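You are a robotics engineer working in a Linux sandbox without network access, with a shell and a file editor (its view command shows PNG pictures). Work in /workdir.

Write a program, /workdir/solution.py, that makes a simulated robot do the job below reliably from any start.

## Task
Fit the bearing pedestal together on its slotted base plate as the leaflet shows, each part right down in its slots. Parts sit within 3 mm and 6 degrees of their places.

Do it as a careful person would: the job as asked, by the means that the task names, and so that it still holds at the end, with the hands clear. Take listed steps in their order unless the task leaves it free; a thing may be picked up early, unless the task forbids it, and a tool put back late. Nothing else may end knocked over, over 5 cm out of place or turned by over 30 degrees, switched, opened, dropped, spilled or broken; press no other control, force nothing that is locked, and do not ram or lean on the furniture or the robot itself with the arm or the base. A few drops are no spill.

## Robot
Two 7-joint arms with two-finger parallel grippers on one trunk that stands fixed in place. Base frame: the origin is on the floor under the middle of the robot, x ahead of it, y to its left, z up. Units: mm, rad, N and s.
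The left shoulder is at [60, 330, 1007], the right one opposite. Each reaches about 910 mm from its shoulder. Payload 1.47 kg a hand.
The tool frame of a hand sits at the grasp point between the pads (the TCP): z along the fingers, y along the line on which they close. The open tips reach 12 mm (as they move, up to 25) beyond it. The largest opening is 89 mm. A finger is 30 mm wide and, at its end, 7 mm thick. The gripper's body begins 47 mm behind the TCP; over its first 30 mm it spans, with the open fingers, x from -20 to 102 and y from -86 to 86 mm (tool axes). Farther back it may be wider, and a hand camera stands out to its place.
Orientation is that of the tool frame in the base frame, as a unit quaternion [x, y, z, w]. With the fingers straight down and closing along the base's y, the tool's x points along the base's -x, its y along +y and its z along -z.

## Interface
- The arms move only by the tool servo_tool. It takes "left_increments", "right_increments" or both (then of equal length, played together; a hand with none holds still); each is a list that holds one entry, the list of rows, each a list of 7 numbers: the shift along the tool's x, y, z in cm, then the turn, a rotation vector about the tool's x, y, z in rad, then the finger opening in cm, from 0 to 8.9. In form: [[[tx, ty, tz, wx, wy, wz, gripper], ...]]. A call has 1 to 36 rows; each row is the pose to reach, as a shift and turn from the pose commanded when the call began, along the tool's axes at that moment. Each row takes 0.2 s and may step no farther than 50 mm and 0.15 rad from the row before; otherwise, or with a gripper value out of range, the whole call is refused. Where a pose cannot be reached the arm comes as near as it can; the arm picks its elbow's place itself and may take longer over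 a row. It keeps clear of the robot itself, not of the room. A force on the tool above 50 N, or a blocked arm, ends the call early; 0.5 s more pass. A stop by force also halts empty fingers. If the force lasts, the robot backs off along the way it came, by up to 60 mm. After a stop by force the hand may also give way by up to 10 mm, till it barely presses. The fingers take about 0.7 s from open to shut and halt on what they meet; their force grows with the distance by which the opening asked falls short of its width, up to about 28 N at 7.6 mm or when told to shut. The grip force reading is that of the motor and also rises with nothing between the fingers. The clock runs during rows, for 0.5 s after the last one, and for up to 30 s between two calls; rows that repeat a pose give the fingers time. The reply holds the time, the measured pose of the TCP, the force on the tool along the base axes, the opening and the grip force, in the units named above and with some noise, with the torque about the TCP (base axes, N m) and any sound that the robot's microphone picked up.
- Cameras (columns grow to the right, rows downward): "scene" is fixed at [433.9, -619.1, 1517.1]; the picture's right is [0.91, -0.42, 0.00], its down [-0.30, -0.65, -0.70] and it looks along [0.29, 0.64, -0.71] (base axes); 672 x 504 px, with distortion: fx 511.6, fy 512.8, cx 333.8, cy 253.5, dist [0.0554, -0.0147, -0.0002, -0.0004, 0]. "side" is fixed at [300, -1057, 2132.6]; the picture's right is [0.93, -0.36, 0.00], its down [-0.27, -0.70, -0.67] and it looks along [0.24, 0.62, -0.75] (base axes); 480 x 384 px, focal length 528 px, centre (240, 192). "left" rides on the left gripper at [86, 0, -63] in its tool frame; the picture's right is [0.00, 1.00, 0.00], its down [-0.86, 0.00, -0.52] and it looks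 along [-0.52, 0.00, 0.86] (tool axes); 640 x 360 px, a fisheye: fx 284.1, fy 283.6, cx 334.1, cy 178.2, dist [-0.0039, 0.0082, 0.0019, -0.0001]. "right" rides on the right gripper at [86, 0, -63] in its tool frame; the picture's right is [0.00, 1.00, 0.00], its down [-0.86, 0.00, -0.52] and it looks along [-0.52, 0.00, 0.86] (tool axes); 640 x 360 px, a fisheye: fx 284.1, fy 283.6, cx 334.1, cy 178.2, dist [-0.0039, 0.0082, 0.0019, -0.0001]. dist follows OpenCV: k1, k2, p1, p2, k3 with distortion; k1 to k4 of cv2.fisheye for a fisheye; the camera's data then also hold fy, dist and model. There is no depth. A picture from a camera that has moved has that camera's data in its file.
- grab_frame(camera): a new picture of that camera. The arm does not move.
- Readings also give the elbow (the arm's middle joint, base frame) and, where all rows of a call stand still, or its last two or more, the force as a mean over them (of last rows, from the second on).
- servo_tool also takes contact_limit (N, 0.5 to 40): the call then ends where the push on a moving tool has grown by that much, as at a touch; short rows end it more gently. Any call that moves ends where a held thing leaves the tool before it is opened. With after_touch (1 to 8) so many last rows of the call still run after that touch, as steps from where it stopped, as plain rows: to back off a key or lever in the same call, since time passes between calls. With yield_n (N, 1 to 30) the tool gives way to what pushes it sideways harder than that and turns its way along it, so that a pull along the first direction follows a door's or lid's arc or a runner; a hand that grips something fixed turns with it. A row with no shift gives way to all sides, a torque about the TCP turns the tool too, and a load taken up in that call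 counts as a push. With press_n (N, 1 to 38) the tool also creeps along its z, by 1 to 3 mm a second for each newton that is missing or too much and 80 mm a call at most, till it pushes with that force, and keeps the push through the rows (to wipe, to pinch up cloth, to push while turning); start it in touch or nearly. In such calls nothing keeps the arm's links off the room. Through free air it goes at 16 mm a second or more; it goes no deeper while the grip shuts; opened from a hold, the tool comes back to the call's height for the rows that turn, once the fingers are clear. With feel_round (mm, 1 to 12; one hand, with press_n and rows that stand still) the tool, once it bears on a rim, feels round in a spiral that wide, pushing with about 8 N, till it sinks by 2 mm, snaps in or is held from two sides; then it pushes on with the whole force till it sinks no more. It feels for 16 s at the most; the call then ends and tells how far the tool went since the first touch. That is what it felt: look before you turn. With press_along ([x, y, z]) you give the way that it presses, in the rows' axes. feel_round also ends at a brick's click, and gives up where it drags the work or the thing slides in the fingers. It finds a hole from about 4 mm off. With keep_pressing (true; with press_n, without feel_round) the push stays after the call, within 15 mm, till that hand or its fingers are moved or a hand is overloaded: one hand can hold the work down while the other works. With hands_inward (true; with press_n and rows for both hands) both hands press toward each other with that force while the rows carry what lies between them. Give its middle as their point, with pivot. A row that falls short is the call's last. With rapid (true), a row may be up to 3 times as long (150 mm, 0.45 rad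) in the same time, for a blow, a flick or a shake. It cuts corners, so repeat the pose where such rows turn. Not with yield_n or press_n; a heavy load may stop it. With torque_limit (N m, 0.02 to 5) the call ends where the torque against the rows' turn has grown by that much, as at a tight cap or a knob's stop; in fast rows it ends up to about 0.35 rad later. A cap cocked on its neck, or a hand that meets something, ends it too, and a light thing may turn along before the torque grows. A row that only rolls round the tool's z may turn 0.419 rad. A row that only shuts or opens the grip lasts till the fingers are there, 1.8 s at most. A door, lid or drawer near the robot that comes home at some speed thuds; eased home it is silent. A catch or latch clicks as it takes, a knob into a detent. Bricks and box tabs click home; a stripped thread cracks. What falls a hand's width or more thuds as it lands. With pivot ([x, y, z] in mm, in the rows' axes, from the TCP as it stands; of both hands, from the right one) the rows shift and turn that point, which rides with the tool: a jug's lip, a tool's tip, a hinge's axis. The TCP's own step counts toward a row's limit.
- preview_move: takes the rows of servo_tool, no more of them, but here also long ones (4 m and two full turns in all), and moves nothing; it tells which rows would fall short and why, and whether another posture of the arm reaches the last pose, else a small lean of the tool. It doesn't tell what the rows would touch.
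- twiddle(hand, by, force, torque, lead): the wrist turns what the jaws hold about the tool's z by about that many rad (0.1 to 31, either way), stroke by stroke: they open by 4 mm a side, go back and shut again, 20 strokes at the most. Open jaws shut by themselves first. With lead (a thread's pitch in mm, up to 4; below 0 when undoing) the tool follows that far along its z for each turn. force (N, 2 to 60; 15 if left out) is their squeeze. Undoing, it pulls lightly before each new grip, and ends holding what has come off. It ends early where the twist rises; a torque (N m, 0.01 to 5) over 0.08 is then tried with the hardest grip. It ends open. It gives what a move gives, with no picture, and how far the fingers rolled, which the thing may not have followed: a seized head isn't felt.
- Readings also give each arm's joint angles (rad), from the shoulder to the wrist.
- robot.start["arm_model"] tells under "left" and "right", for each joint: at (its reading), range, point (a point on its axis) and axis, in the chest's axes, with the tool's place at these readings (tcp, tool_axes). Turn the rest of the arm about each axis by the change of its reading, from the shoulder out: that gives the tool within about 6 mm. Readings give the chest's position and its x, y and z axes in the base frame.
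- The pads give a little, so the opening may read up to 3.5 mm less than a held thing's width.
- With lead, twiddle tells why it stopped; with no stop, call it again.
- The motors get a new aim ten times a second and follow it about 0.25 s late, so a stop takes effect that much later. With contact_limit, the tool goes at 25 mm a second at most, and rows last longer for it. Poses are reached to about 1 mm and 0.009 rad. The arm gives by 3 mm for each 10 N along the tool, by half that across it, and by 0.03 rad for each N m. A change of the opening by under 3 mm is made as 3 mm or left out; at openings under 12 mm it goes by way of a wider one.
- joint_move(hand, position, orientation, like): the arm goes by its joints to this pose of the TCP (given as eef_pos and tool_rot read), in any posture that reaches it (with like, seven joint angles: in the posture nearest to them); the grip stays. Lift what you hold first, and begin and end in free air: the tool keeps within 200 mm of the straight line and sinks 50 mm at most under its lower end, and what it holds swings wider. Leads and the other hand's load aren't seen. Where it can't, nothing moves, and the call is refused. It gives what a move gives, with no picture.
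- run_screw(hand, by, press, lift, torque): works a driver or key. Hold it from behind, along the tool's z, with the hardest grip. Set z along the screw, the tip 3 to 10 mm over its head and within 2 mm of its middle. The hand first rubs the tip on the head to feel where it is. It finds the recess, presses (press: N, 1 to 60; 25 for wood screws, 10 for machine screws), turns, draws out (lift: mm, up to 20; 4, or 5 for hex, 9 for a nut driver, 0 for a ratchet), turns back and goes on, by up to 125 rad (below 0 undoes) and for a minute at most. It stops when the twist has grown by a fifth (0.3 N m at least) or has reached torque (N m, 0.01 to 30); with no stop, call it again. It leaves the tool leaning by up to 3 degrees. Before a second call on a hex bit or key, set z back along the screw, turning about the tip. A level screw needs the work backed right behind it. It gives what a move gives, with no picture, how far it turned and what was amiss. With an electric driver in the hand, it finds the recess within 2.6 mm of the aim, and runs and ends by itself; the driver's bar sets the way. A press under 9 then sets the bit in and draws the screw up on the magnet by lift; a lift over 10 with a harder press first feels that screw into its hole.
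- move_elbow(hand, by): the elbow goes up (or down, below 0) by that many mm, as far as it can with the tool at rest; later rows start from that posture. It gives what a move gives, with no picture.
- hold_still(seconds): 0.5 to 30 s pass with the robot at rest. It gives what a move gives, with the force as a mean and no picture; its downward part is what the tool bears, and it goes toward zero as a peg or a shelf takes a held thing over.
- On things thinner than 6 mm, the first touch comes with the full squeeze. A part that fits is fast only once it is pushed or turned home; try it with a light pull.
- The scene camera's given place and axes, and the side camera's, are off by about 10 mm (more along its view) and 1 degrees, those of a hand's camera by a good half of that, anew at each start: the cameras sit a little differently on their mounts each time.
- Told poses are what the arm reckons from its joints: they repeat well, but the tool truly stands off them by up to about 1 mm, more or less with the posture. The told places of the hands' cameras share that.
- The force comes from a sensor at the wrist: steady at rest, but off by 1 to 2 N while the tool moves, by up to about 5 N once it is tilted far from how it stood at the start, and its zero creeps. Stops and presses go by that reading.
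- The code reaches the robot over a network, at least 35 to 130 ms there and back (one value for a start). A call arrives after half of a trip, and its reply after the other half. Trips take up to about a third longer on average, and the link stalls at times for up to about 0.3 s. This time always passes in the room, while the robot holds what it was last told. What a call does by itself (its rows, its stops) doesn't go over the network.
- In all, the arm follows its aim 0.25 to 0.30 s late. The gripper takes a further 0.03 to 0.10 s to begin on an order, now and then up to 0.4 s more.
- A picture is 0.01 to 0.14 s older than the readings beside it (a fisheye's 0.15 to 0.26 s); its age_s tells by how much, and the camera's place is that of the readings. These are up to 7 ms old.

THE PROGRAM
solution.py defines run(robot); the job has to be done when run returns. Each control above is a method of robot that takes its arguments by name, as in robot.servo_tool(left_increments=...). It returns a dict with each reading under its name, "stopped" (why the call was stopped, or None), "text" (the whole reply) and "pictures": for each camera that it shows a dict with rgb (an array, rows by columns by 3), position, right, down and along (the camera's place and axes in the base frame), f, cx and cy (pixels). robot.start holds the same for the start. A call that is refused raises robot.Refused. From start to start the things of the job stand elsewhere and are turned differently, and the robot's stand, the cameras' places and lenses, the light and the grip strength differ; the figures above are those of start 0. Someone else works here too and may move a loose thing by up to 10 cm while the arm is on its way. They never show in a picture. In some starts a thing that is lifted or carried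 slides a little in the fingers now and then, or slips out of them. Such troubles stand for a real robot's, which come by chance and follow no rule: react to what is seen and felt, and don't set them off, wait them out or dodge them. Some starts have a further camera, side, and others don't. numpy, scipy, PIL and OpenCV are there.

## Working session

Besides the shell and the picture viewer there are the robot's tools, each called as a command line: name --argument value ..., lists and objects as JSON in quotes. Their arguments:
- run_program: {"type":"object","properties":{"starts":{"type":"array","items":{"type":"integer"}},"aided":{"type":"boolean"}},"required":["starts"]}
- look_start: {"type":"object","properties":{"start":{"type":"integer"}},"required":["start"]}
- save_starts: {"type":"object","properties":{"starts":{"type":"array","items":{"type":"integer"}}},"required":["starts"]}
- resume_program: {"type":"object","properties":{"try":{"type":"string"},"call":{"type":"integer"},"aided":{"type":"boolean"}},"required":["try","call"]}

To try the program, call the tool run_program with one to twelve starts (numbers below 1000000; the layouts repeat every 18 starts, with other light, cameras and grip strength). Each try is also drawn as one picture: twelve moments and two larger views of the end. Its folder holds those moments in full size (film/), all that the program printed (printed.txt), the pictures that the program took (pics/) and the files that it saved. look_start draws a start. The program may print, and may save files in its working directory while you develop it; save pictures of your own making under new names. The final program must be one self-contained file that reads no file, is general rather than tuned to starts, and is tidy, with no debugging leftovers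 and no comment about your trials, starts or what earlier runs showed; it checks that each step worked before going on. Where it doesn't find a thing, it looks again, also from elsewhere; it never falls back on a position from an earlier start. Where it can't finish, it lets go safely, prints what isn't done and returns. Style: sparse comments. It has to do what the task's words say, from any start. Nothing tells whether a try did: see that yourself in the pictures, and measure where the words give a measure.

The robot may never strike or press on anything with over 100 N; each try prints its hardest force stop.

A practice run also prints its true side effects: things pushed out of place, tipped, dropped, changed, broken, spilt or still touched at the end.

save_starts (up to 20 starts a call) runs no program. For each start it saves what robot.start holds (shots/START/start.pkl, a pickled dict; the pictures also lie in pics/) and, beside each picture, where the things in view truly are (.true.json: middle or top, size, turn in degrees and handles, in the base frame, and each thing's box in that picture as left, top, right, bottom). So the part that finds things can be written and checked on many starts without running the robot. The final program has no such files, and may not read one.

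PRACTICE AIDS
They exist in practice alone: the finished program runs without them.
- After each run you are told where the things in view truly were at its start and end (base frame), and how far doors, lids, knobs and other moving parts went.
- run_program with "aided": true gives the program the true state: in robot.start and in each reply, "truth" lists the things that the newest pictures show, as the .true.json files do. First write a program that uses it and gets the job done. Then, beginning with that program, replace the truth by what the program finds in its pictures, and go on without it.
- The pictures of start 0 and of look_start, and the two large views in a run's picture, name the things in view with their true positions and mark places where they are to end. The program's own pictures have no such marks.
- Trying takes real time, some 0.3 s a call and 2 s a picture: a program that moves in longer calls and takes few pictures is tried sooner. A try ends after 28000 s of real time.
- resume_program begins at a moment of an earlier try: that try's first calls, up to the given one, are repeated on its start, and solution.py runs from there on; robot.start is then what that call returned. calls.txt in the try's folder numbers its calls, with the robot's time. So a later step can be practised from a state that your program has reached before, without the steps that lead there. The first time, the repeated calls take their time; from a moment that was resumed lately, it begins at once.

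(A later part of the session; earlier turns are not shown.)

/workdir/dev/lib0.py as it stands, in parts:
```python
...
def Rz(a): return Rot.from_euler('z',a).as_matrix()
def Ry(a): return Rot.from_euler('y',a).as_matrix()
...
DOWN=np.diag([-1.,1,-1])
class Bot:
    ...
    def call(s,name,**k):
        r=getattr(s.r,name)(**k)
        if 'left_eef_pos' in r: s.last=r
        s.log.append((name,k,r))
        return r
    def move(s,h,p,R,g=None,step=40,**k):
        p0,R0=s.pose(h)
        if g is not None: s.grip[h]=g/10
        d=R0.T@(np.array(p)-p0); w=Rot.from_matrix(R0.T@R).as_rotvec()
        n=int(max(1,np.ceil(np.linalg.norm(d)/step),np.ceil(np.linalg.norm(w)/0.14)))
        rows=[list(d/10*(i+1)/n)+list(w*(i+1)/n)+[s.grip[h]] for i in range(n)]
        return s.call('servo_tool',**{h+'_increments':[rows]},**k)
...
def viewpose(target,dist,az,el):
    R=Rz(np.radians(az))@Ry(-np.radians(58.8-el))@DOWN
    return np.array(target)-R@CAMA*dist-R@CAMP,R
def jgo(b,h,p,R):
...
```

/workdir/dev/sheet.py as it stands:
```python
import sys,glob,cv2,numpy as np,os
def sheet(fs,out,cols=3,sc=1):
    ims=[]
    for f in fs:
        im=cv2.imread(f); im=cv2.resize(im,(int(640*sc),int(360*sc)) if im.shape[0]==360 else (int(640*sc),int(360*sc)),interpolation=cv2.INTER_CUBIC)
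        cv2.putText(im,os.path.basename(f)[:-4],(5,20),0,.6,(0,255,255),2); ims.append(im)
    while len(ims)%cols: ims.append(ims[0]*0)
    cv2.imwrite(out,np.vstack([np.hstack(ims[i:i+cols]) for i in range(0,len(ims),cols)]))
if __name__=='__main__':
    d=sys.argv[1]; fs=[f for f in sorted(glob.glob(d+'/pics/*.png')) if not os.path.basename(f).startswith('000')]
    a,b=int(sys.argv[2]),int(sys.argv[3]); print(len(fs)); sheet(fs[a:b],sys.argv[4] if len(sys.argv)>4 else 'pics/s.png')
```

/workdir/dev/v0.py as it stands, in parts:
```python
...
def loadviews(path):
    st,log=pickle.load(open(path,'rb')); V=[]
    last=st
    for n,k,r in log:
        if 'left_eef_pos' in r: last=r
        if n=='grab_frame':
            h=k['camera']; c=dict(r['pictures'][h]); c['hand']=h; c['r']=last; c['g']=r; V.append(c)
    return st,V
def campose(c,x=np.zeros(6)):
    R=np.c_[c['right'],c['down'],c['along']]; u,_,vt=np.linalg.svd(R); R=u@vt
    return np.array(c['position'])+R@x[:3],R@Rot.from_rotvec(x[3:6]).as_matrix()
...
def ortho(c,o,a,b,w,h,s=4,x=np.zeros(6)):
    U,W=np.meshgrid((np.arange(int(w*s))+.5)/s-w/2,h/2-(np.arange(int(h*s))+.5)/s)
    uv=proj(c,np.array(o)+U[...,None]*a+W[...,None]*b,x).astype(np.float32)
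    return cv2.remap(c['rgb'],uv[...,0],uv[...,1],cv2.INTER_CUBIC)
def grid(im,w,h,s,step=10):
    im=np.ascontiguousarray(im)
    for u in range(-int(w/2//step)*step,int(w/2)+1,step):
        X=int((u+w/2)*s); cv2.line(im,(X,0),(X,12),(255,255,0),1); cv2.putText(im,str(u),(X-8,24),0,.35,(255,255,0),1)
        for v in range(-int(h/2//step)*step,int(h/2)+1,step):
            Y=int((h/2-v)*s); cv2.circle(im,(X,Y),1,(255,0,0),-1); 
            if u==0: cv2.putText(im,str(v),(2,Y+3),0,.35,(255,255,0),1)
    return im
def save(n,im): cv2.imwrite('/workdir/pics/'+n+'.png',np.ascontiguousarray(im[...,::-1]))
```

View /workdir/pics/o.png

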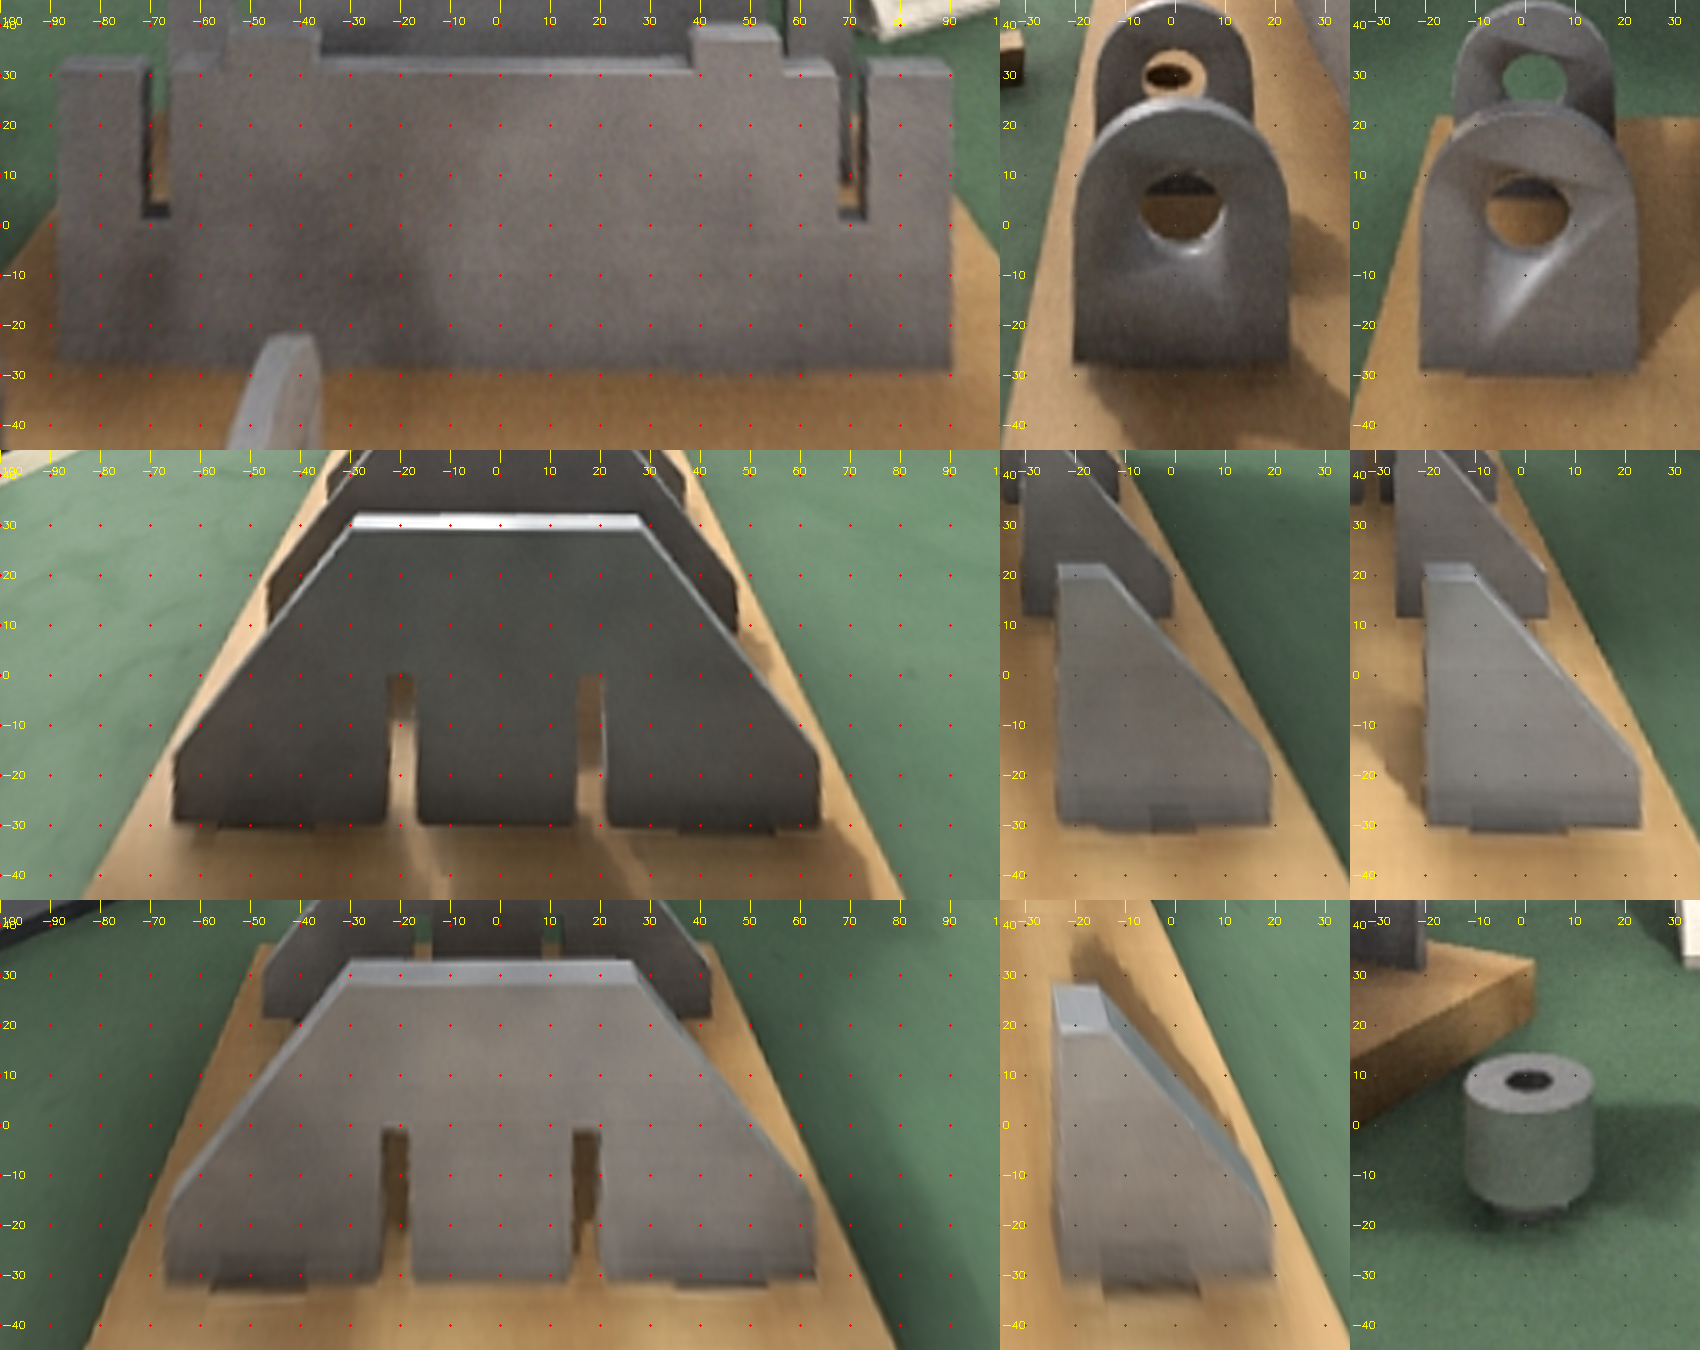

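```bash
cd /workdir; python3 - <<'E'
exec(open('/workdir/dev/v0.py').read())
st,V=loadviews('/workdir/runs/004_start17/log.pkl')
for c in V[:20]:
    h=c['hand'];r=c['r']; R=Rot.from_quat(r[h+'_tool_rot']).as_matrix(); t,Rc=campose(c); print((R.T@(t-r[h+'_eef_pos'])).round(1),end=' ')
E
cat dev/lib0.py > solution.py; cat >> solution.py <<'E'
def run(robot):
    b=Bot(robot)
    def P(tag,r,h): print(tag,r[h+'_eef_pos'],r[h+'_tool_rot'],r[h+'_wrist_force'],r[h+'_moment'],r[h+'_grip_width'],r[h+'_grip_force'],r['stopped'],r['time'],r['text'].split('1.0]]')[-1][:200].strip())
    h='right'; R=Rz(1.2)@DOWN
    jgo(b,h,np.array([700,-40,850.]),R)
    for g in (89,70,58,40,26,12,0):
        b.move(h,[700,-40,772],R,g); b.call('hold_still',seconds=1)
        b.call('grab_frame',camera=h)
        P('pre',b.last,h)
        r=b.move(h,[700,-40,745],R,g,step=1,contact_limit=3); P(f'touch {g}',r,h)
    p=np.array([690,-40,800.]); b.move(h,p,R,0)
    for d in ([0,0,0],[.3,0,0],[.6,0,0],[.6,.3,0],[.6,.6,0],[.6,.6,0],[0,0,0],[0,0,0]):
        r=b.move(h,p+d,R); P('small'+str(d),r,h)
    for i in range(3): P('hold',b.call('hold_still',seconds=1),h)
    jgo(b,'left',np.array([500,100,930.]),Rz(-1.57+.0)@Ry(0)@DOWN)
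    b.move(h,[600,-200,950],R)
    for yaw,g in ((0,89),(0,5),(-1.57,5),(-1.57,89),(-1.57,30)):
        jgo(b,'left',np.array([500,100,930.]),Rz(yaw+.5*0)@DOWN); b.move('left',[500,100,930.],Rz(yaw)@DOWN,g)
        jgo(b,h,*viewpose([500,100,965],260,90,10)); b.call('hold_still',seconds=1); b.call('grab_frame',camera=h); b.call('grab_frame',camera='left')
        P('L',b.last,'left')
    b.save()
E
```

```text
[ 86.2  -0.9 -63.4] [ 87.1  -0.6 -63. ] [ 86.9   1.  -63.1] [ 85.5   0.3 -63.6] [ 85.7  -0.8 -63.3] [ 87.2  -0.9 -63.5] [ 86.5   1.  -63.5] [ 85.2   0.6 -63.3] [ 85.3  -1.1 -63.2] [ 85.4  -0.7 -63.2] [ 85.5   0.7 -63.5] [ 86.7  -0.7 -63.6] [ 85.4   1.  -63.2] [ 86.7  -0.6 -63.8] [ 85.5  -0.5 -63.6] [ 85.4  -0.1 -63.6] [ 86.9  -0.8 -63.5] [ 87.3   0.6 -63.4] [ 85.6  -0.8 -63.2] [ 85.8  -0.5 -63.7] 
```

run_program --starts '[17]'

```text
start 17: the program ran to its end; ended at 112 s after 73 calls; force stops 0; side effects: none; picture: runs/005_start17/film.png
truly, at the start (base frame, mm): slotted base plate middle [509.0, 54.0, 744.0], turned 13.0 degrees; long web plate middle [664.0, 386.0, 788.0], turned -100.0 degrees; cross rib middle [599.0, -150.0, 784.0], turned -25.0 degrees; lifting lug middle [570.0, 485.0, 780.0], turned -10.0 degrees; round boss middle [745.0, 360.0, 752.0], turned 149.0 degrees; long web plate middle [615.0, 395.0, 788.0], turned -100.0 degrees; cross rib middle [578.0, -197.0, 784.0], turned -25.0 degrees; lifting lug middle [561.0, 435.0, 780.0], turned -10.0 degrees; round boss middle [576.0, 234.0, 752.0], turned -136.0 degrees; gusset middle [592.0, -270.0, 779.0], turned -25.0 degrees; gusset middle [567.0, -325.0, 779.0], turned -25.0 degrees; gusset middle [513.0, -234.0, 779.0], turned 155.0 degrees;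 gusset middle [488.0, -288.0, 779.0], turned 155.0 degrees; top plate middle [403.0, 386.0, 754.0], turned -113.0 degrees; small parts board middle [561.0, -234.0, 749.0], turned -115.0 degrees; plate rest middle [425.0, 313.0, 748.0], turned -117.0 degrees
truly, at the end (base frame, mm): slotted base plate middle [509.0, 54.0, 744.0], turned 13.0 degrees; long web plate middle [664.0, 386.0, 788.0], turned -100.0 degrees; cross rib middle [599.0, -150.0, 784.0], turned -25.0 degrees; lifting lug middle [570.0, 485.0, 780.0], turned -10.0 degrees; round boss middle [745.0, 360.0, 752.0], turned 149.0 degrees; long web plate middle [615.0, 395.0, 788.0], turned -100.0 degrees; cross rib middle [578.0, -197.0, 784.0], turned -25.0 degrees; lifting lug middle [561.0, 435.0, 780.0], turned -10.0 degrees; round boss middle [576.0, 234.0, 752.0], turned -136.0 degrees; gusset middle [592.0, -270.0, 779.0], turned -25.0 degrees; gusset middle [567.0, -325.0, 779.0], turned -25.0 degrees; gusset middle [513.0, -234.0, 779.0], turned 155.0 degrees; gusset middle [488.0, -288.0, 779.0], turned 155.0 degrees; top plate middle [403.0, 386.0, 754.0], turned -113.0 degrees; plate rest middle [425.0, 313.0, 748.0], turned -117.0 degrees; small parts board middle [561.0, -234.0, 749.0], turned -115.0 degrees
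asked; the commanded pose now lies on the row's line, as far along as the tool got
pre [699.8, -40.6, 772.0] [-0.567, 0.824, 0.003, 0.002] [0.1, 0.4, 0.1] [-0.05, 0.01, -0.01] 0.0 22.5 None 50.0 
touch 0 [699.5, -40.4, 762.4] [-0.567, 0.824, 0.003, 0.001] [-0.1, 0.1, 0.9] [-0.04, 0.02, 0.0] 0.0 22.9 stopped in row 13 (right hand): the force on the tool changed by as much as was asked; the commanded pose now lies on the row's line, as far along as the tool got 53.3 stopped in row 13 (right hand): the force on the tool changed by as much as was asked; the commanded pose now lies on the row's line, as far along as the tool got
small[0, 0, 0] [690.2, -40.1, 800.9] [-0.563, 0.826, 0.003, 0.001] [0.2, 0.1, 0.4] [-0.01, 0.04, -0.01] 0.0 22.4 None 56.7 
small[0.3, 0, 0] [691.0, -40.5, 800.6] [-0.567, 0.824, -0.003, 0.0] [0.2, 0.3, 0.0] [-0.05, 0.03, 0.0] 0.0 22.7 None 57.5 
small[0.6, 0, 0] [690.5, -39.0, 799.6] [-0.563, 0.826, 0.0, -0.003] [0.1, 0.2, 0.1] [-0.02, 0.02, -0.01] 0.0 22.6 None 58.3 
small[0.6, 0.3, 0] [690.1, -39.9, 800.2] [-0.564, 0.826, 0.003, 0.001] [0.0, 0.2, 0.2] [-0.03, 0.01, 0.0] 0.0 23.0 None 59.2 
small[0.6, 0.6, 0] [690.5, -40.1, 800.4] [-0.567, 0.824, -0.003, 0.0] [0.0, 0.3, 0.3] [-0.04, 0.01, 0.0] 0.0 22.7 None 60.1 
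small[0.6, 0.6, 0] [690.5, -38.9, 799.5] [-0.564, 0.826, 0.003, 0.001] [-0.2, 0.4, 0.3] [-0.05, -0.01, -0.02] 0.0 22.5 None 60.9 
small[0, 0, 0] [690.5, -39.5, 800.4] [-0.563, 0.826, -0.004, 0.001] [0.1, 0.5, 0.2] [-0.07, 0.02, -0.01] 0.0 22.2 None 61.7 
small[0, 0, 0] [689.8, -40.5, 799.8] [-0.567, 0.824, 0.0, -0.002] [0.2, 0.3, 0.3] [-0.05, 0.04, -0.01] 0.0 23.1 None 62.5 
hold [689.9, -40.5, 800.0] [-0.567, 0.824, 0.0, -0.002] [0.2, 0.3, 0.2] [-0.05, 0.03, -0.01] 0.0 22.3 None 64.1 
hold [689.9, -40.5, 799.9] [-0.567, 0.824, 0.0, -0.002] [0.2, 0.3, 0.2] [-0.04, 0.03, -0.01] 0.0 22.8 None 65.7 
hold [689.9, -40.5, 799.9] [-0.567, 0.824, 0.0, -0.002] [0.1, 0.3, 0.3] [-0.05, 0.02, -0.01] 0.0 23.0 None 67.3 
L [500.0, 99.7, 929.9] [0.003, 1.0, 0.002, -0.003] [0.3, -0.1, 0.0] [0.02, 0.03, 0.01] 88.8 0.1 None 86.5 
L [500.0, 99.7, 929.6] [-0.004, 1.0, -0.001, 0.004] [0.3, 0.0, 0.1] [-0.01, 0.05, 0.01] 5.3 0.1 None 92.3 
L [499.8, 99.6, 930.1] [0.706, 0.708, 0.0, 0.0] [0.4, -0.1, 0.1] [0.0, 0.05, 0.01] 5.3 0.1 None 101.8 
L [500.0, 100.4, 930.1] [0.708, 0.707, 0.0, 0.0] [0.2, 0.0, 0.1] [-0.01, 0.05, 0.01] 88.8 0.1 None 106.6 
L [499.5, 99.5, 929.9] [0.706, 0.708, 0.0, 0.0] [0.3, -0.2, 0.1] [0.03, 0.06, 0.01] 29.7 0.0 None 111.5
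```

```bash
cd /workdir; grep -E '^(pre|touch)' runs/005_start17/printed.txt | cut -c1-130; python3 dev/sheet.py runs/005_start17 5 17 pics/s.png; python3 - <<'E'
exec(open('/workdir/dev/v0.py').read())
st,log=pickle.load(open('/workdir/runs/005_start17/log.pkl','rb'))
for n,k,r in log[36:48]:
    if 'right_eef_pos' in r: print(n,r['right_eef_pos'],r['right_joint angles'],r['right_elbow'], np.round(k['right_increments'][0][-1],4) if n=='servo_tool' else '')
E
```

```text
pre [700.7, -40.0, 772.3] [-0.562, 0.827, 0.0, 0.001] [0.2, 0.0, 0.1] [0.0, 0.03, 0.0] 88.8 0.1 None 9.3 
touch 89 [699.9, -40.1, 750.2] [-0.566, 0.825, 0.0, 0.0] [0.4, 0.1, 0.7] [-0.02, 0.07, -0.01] 88.8 0.5 stopped in row 26 (right ha
pre [699.5, -40.3, 772.2] [-0.566, 0.825, 0.0, 0.0] [0.0, -0.1, 0.0] [0.02, -0.01, 0.0] 69.9 0.0 None 17.7 
touch 70 [700.9, -39.7, 756.5] [-0.566, 0.825, 0.001, 0.0] [0.2, -0.1, 1.1] [0.01, 0.05, 0.0] 69.9 0.8 stopped in row 20 (right ha
pre [699.3, -39.9, 772.2] [-0.562, 0.827, -0.003, 0.002] [0.0, 0.2, 0.1] [-0.03, 0.0, 0.0] 58.0 0.1 None 25.4 
touch 58 [699.3, -40.1, 759.5] [-0.562, 0.827, 0.001, -0.001] [0.0, 0.3, 0.5] [-0.05, 0.0, 0.0] 58.0 0.1 stopped in row 15 (right 
pre [699.7, -39.8, 771.8] [-0.567, 0.824, 0.001, 0.0] [0.0, 0.2, 0.2] [-0.04, 0.0, -0.01] 40.0 0.1 None 32.1 
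touch 40 [700.0, -39.9, 762.1] [-0.567, 0.824, 0.0, -0.001] [0.1, 0.0, 0.7] [-0.02, 0.02, 0.0] 40.0 0.2 stopped in row 14 (right h
pre [699.9, -40.2, 772.0] [-0.564, 0.826, -0.003, 0.001] [0.1, -0.1, 0.3] [0.02, 0.01, -0.01] 25.5 0.0 None 38.5 
touch 26 [699.9, -40.1, 763.3] [-0.564, 0.826, -0.003, 0.001] [0.4, 0.2, 0.8] [-0.03, 0.08, -0.02] 25.5 0.0 stopped in row 12 (rig
pre [699.3, -40.1, 772.0] [-0.563, 0.826, 0.0, -0.001] [-0.1, 0.0, 0.3] [0.0, -0.01, -0.01] 11.5 0.0 None 43.8 
touch 12 [700.3, -39.5, 763.1] [-0.563, 0.826, 0.0, -0.002] [-0.4, 0.1, 1.0] [-0.04, -0.01, -0.01] 11.5 0.2 stopped in row 13 (rig
pre [699.8, -40.6, 772.0] [-0.567, 0.824, 0.003, 0.002] [0.1, 0.4, 0.1] [-0.05, 0.01, -0.01] 0.0 22.5 None 50.0 
touch 0 [699.5, -40.4, 762.4] [-0.567, 0.824, 0.003, 0.001] [-0.1, 0.1, 0.9] [-0.04, 0.02, 0.0] 0.0 22.9 stopped in row 13 (right 
17
servo_tool [690.5, -39.5, 800.4] [0.51, 1.002, -0.143, 1.009, 0.126, 1.136, 2.325] [304.3, -202.2, 1121.0] [ 0.1204  0.0067 -0.0506  0.0038  0.005  -0.0018  0.    ]
servo_tool [689.8, -40.5, 799.8] [0.504, 1.007, -0.138, 1.002, 0.127, 1.147, 2.311] [305.1, -203.0, 1119.9] [ 0.0647  0.0286  0.04   -0.0077 -0.0029 -0.0035  0.    ]
hold_still [689.9, -40.5, 800.0] [0.504, 1.007, -0.138, 1.0, 0.127, 1.147, 2.313] [305.1, -203.0, 1119.9] 
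hold_still [689.9, -40.5, 799.9] [0.504, 1.007, -0.138, 1.0, 0.127, 1.147, 2.313] [305.1, -203.0, 1119.9] 
hold_still [689.9, -40.5, 799.9] [0.504, 1.007, -0.138, 1.0, 0.127, 1.147, 2.313] [305.1, -203.0, 1119.9] 
joint_move [689.9, -40.5, 800.0] [0.504, 1.007, -0.138, 1.0, 0.127, 1.147, 2.313] [305.1, -203.0, 1119.9] 
servo_tool [600.1, -199.9, 948.4] [0.431, 0.305, -0.225, 1.712, 0.08, 1.133, 2.126] [189.1, -283.0, 1270.9] [ 1.81586e+01  2.73120e+00 -1.49341e+01  2.30000e-03 -3.30000e-03
  5.40000e-03  0.00000e+00]
joint_move [600.1, -200.0, 948.5] [0.431, 0.305, -0.225, 1.712, 0.08, 1.133, 2.126] [189.1, -283.0, 1270.9] Traceback (most recent call last):
  File "<stdin>", line 4, in <module>
KeyError: 'right_increments'
```

View /workdir/pics/s.png

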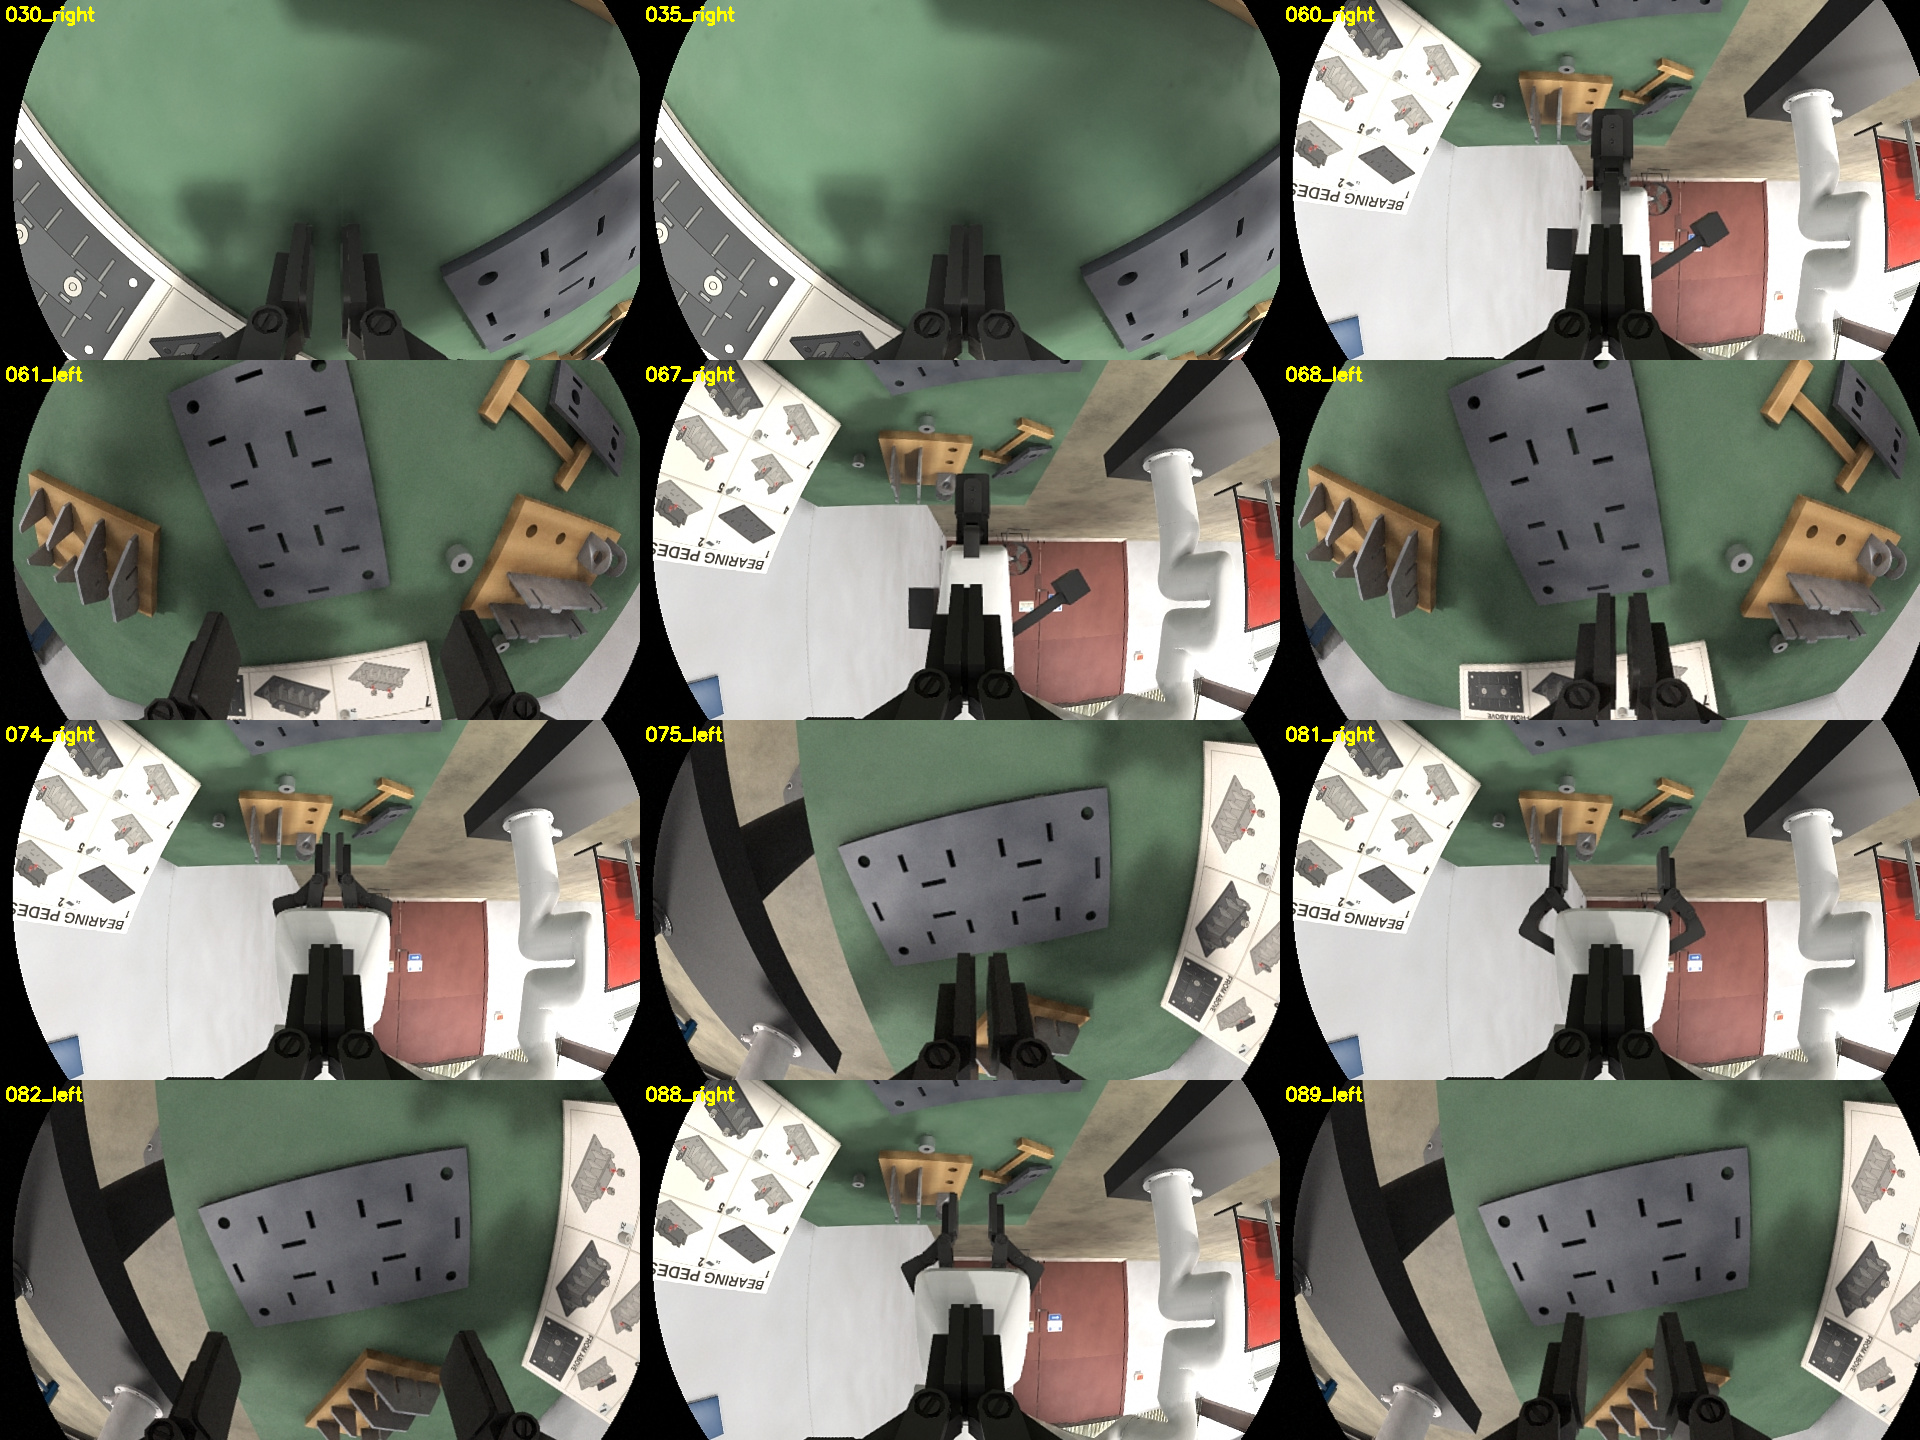

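```bash
cd /workdir; cat > dev/o3.py <<'E'
__name__='x'
exec(open('/workdir/dev/cal1.py').read())
st,V=loadviews('/workdir/runs/005_start17/log.pkl')
XR=np.r_[2.93,-1.95,-2.11,np.radians([-0.3,0.08,-0.51])]
ims=[]
for i in (9,11,13,15):
    c=V[i]; r=c['r']; p=np.array(r['left_eef_pos']); R=Rot.from_quat(r['left_tool_rot']).as_matrix()
    a=R[:,0] if i<10 else R[:,1]
    im=ortho(c,p-R[:,2]*50,a,-R[:,2],280,200,3,XR); im=(255*(im/255.)**.55).astype(np.uint8)
    ims.append(grid(im,280,200,3,20))
save('o',np.vstack([np.hstack(ims[:2]),np.hstack(ims[2:])]))
E
python3 dev/o3.py
```

```text
(no output)
```

View /workdir/pics/o.png

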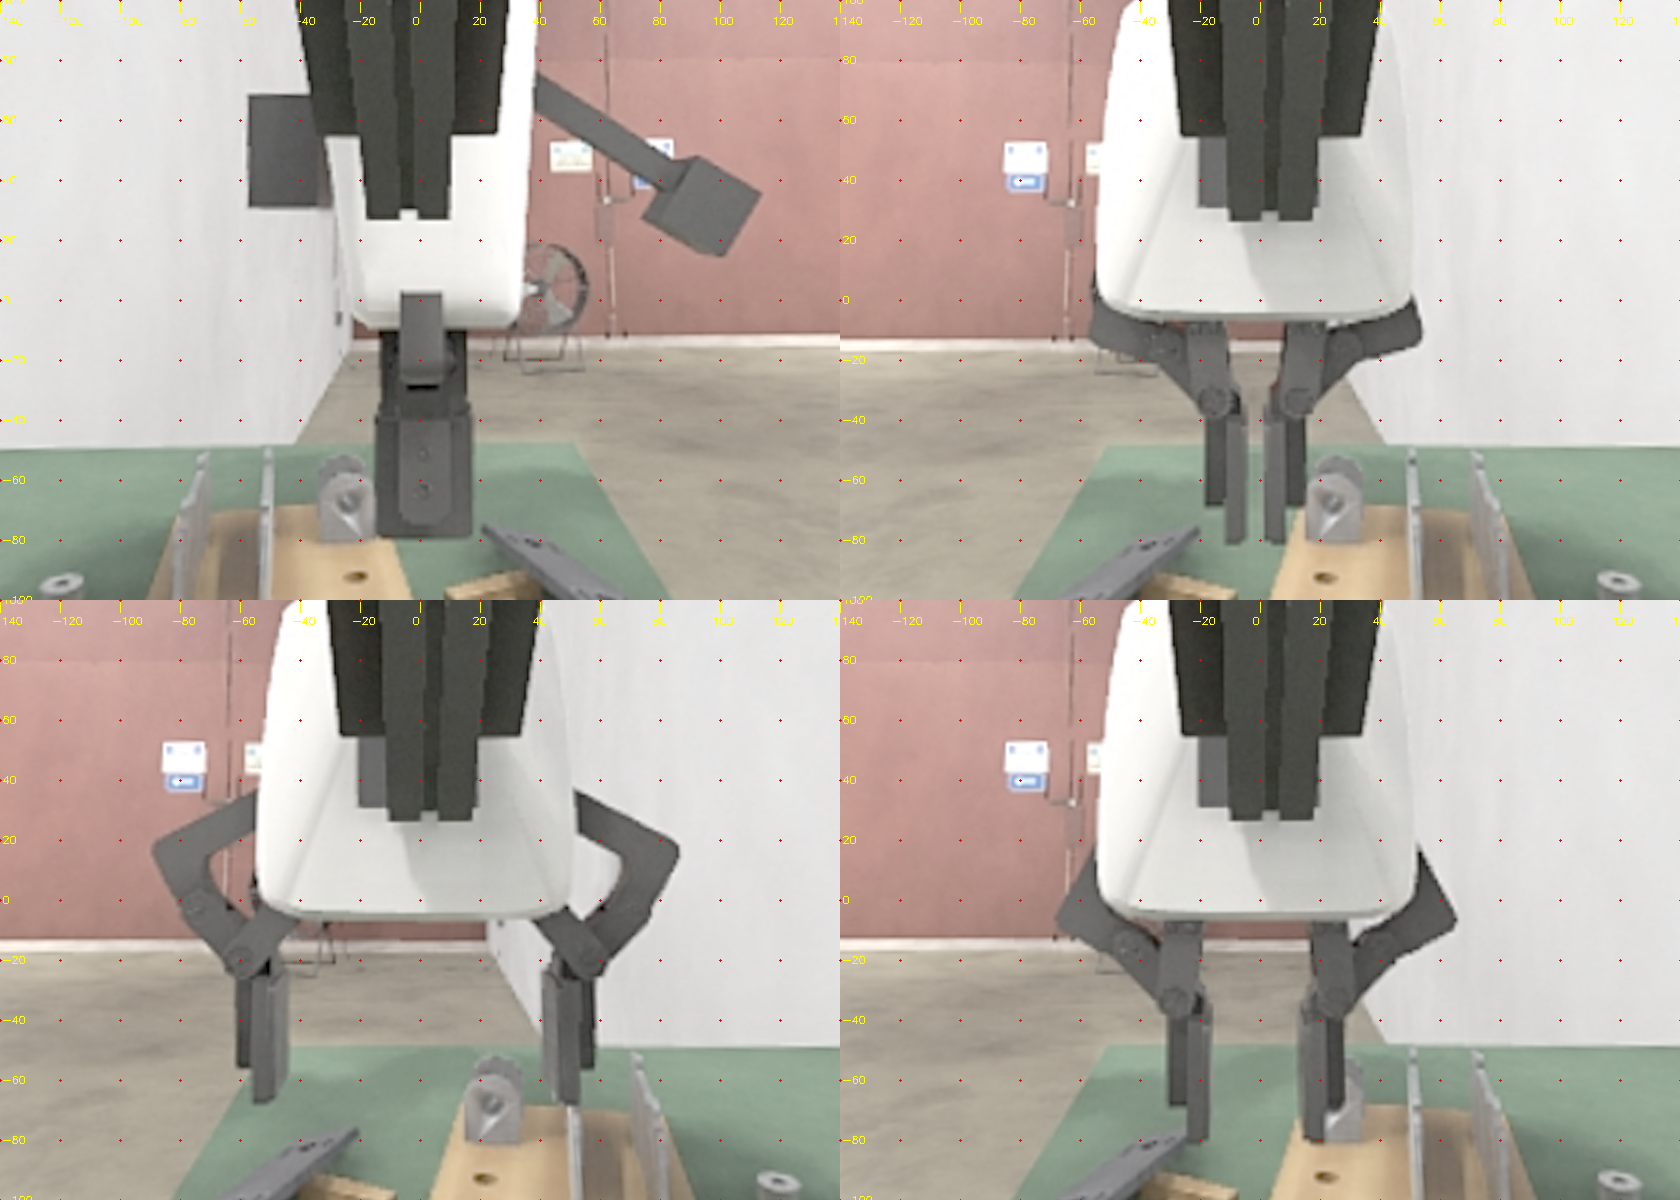

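```bash
cd /workdir; cat dev/lib0.py > solution.py; cat >> solution.py <<'E'
def run(robot):
    b=Bot(robot)
    h='right'; R=Rz(1.57)@DOWN
    jgo(b,h,np.array([680,-60,850.]),R)
    def step(tag,d,n=1,rep=0,**k):
        d=np.array(d,float); rows=[list(d[:3]/10*(i+1)/n)+list(d[3:]*(i+1)/n)+[2.] for i in range(n)]
        r=b.call('servo_tool',right_increments=[rows+rows[-1:]*rep],**k); r['tag']=tag; r['d']=d
    step('init',[0,0,40,0,0,0],2)
    for i in range(3): step('zero',[0]*6)
    for ax,s in ((0,.25),(1,.25),(5,.002)):
        for sg in (1,-1):
            for i in range(10): step('sw',np.eye(6)[ax]*s*sg)
    for i in range(4):
        step('up',[0,0,-10,0,0,0]); step('down',[0,0,10,0,0,0])
    for i in range(4):
        step('up',[0.3,0.3,-10,0,0,0],4); step('down',[0,0,10,0,0,0],4)
    for i in range(10): step('dz',[0,0,1,0,0,0])
    for i in range(3):
        step('up',[0,0,-10,0,0,0],4); step('downc',[0,0,10,0,0,0],10,contact_limit=5)
    b.save()
    print('done')
E
cat > dev/an1.py <<'E'
exec(open('/workdir/dev/v0.py').read())
import sys
st,log=pickle.load(open(sys.argv[1]+'/log.pkl','rb'))
p=np.array([680,-60,850.]);R=Rz(1.57)@DOWN; R0=R.copy(); q0=None
for n,k,r in log[1:]:
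    d=r['d']; p=p+R@d[:3]; R=R@Rot.from_rotvec(d[3:]).as_matrix()
    Rm=Rot.from_quat(r['right_tool_rot']).as_matrix(); q=np.array(r['right_joint angles'])
    if q0 is None:q0=q
    print(r['tag'],d[np.abs(d)>0],'e',(R.T@(r['right_eef_pos']-p)).round(1),(Rot.from_matrix(R.T@Rm).as_rotvec()*1000).round().astype(int),((q-q0)*1000).round().astype(int))
E
```

```text
(no output)
```

run_program --starts '[17]' --aided true

```text
start 17: the program ran to its end; ended at 98 s after 97 calls; force stops 0; side effects: none; picture: runs/006_start17/film.png
truly, at the start (base frame, mm): slotted base plate middle [509.0, 54.0, 744.0], turned 13.0 degrees; long web plate middle [664.0, 386.0, 788.0], turned -100.0 degrees; cross rib middle [599.0, -150.0, 784.0], turned -25.0 degrees; lifting lug middle [570.0, 485.0, 780.0], turned -10.0 degrees; round boss middle [745.0, 360.0, 752.0], turned 149.0 degrees; long web plate middle [615.0, 395.0, 788.0], turned -100.0 degrees; cross rib middle [578.0, -197.0, 784.0], turned -25.0 degrees; lifting lug middle [561.0, 435.0, 780.0], turned -10.0 degrees; round boss middle [576.0, 234.0, 752.0], turned -136.0 degrees; gusset middle [592.0, -270.0, 779.0], turned -25.0 degrees; gusset middle [567.0, -325.0, 779.0], turned -25.0 degrees; gusset middle [513.0, -234.0, 779.0], turned 155.0 degrees; gusset middle [488.0, -288.0, 779.0], turned 155.0 degrees; top plate middle [403.0, 386.0, 754.0], turned -113.0 degrees; small parts board middle [561.0, -234.0, 749.0], turned -115.0 degrees; plate rest middle [425.0, 313.0, 748.0], turned -117.0 degrees
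truly, at the end (base frame, mm): slotted base plate middle [509.0, 54.0, 744.0], turned 13.0 degrees; long web plate middle [664.0, 386.0, 788.0], turned -100.0 degrees; cross rib middle [599.0, -150.0, 784.0], turned -25.0 degrees; lifting lug middle [570.0, 485.0, 780.0], turned -10.0 degrees; round boss middle [745.0, 360.0, 752.0], turned 149.0 degrees; long web plate middle [615.0, 395.0, 788.0], turned -100.0 degrees; cross rib middle [578.0, -197.0, 784.0], turned -25.0 degrees; lifting lug middle [561.0, 435.0, 780.0], turned -10.0 degrees; round boss middle [576.0, 234.0, 752.0], turned -136.0 degrees; gusset middle [592.0, -270.0, 779.0], turned -25.0 degrees; gusset middle [567.0, -325.0, 779.0], turned -25.0 degrees; gusset middle [513.0, -234.0, 779.0], turned 155.0 degrees; gusset middle [488.0, -288.0, 779.0], turned 155.0 degrees; top plate middle [403.0, 386.0, 754.0], turned -113.0 degrees; leaflet middle [874.0, 49.0, 873.0], turned -77.0 degrees; small parts board middle [561.0, -234.0, 749.0], turned -115.0 degrees
done
```

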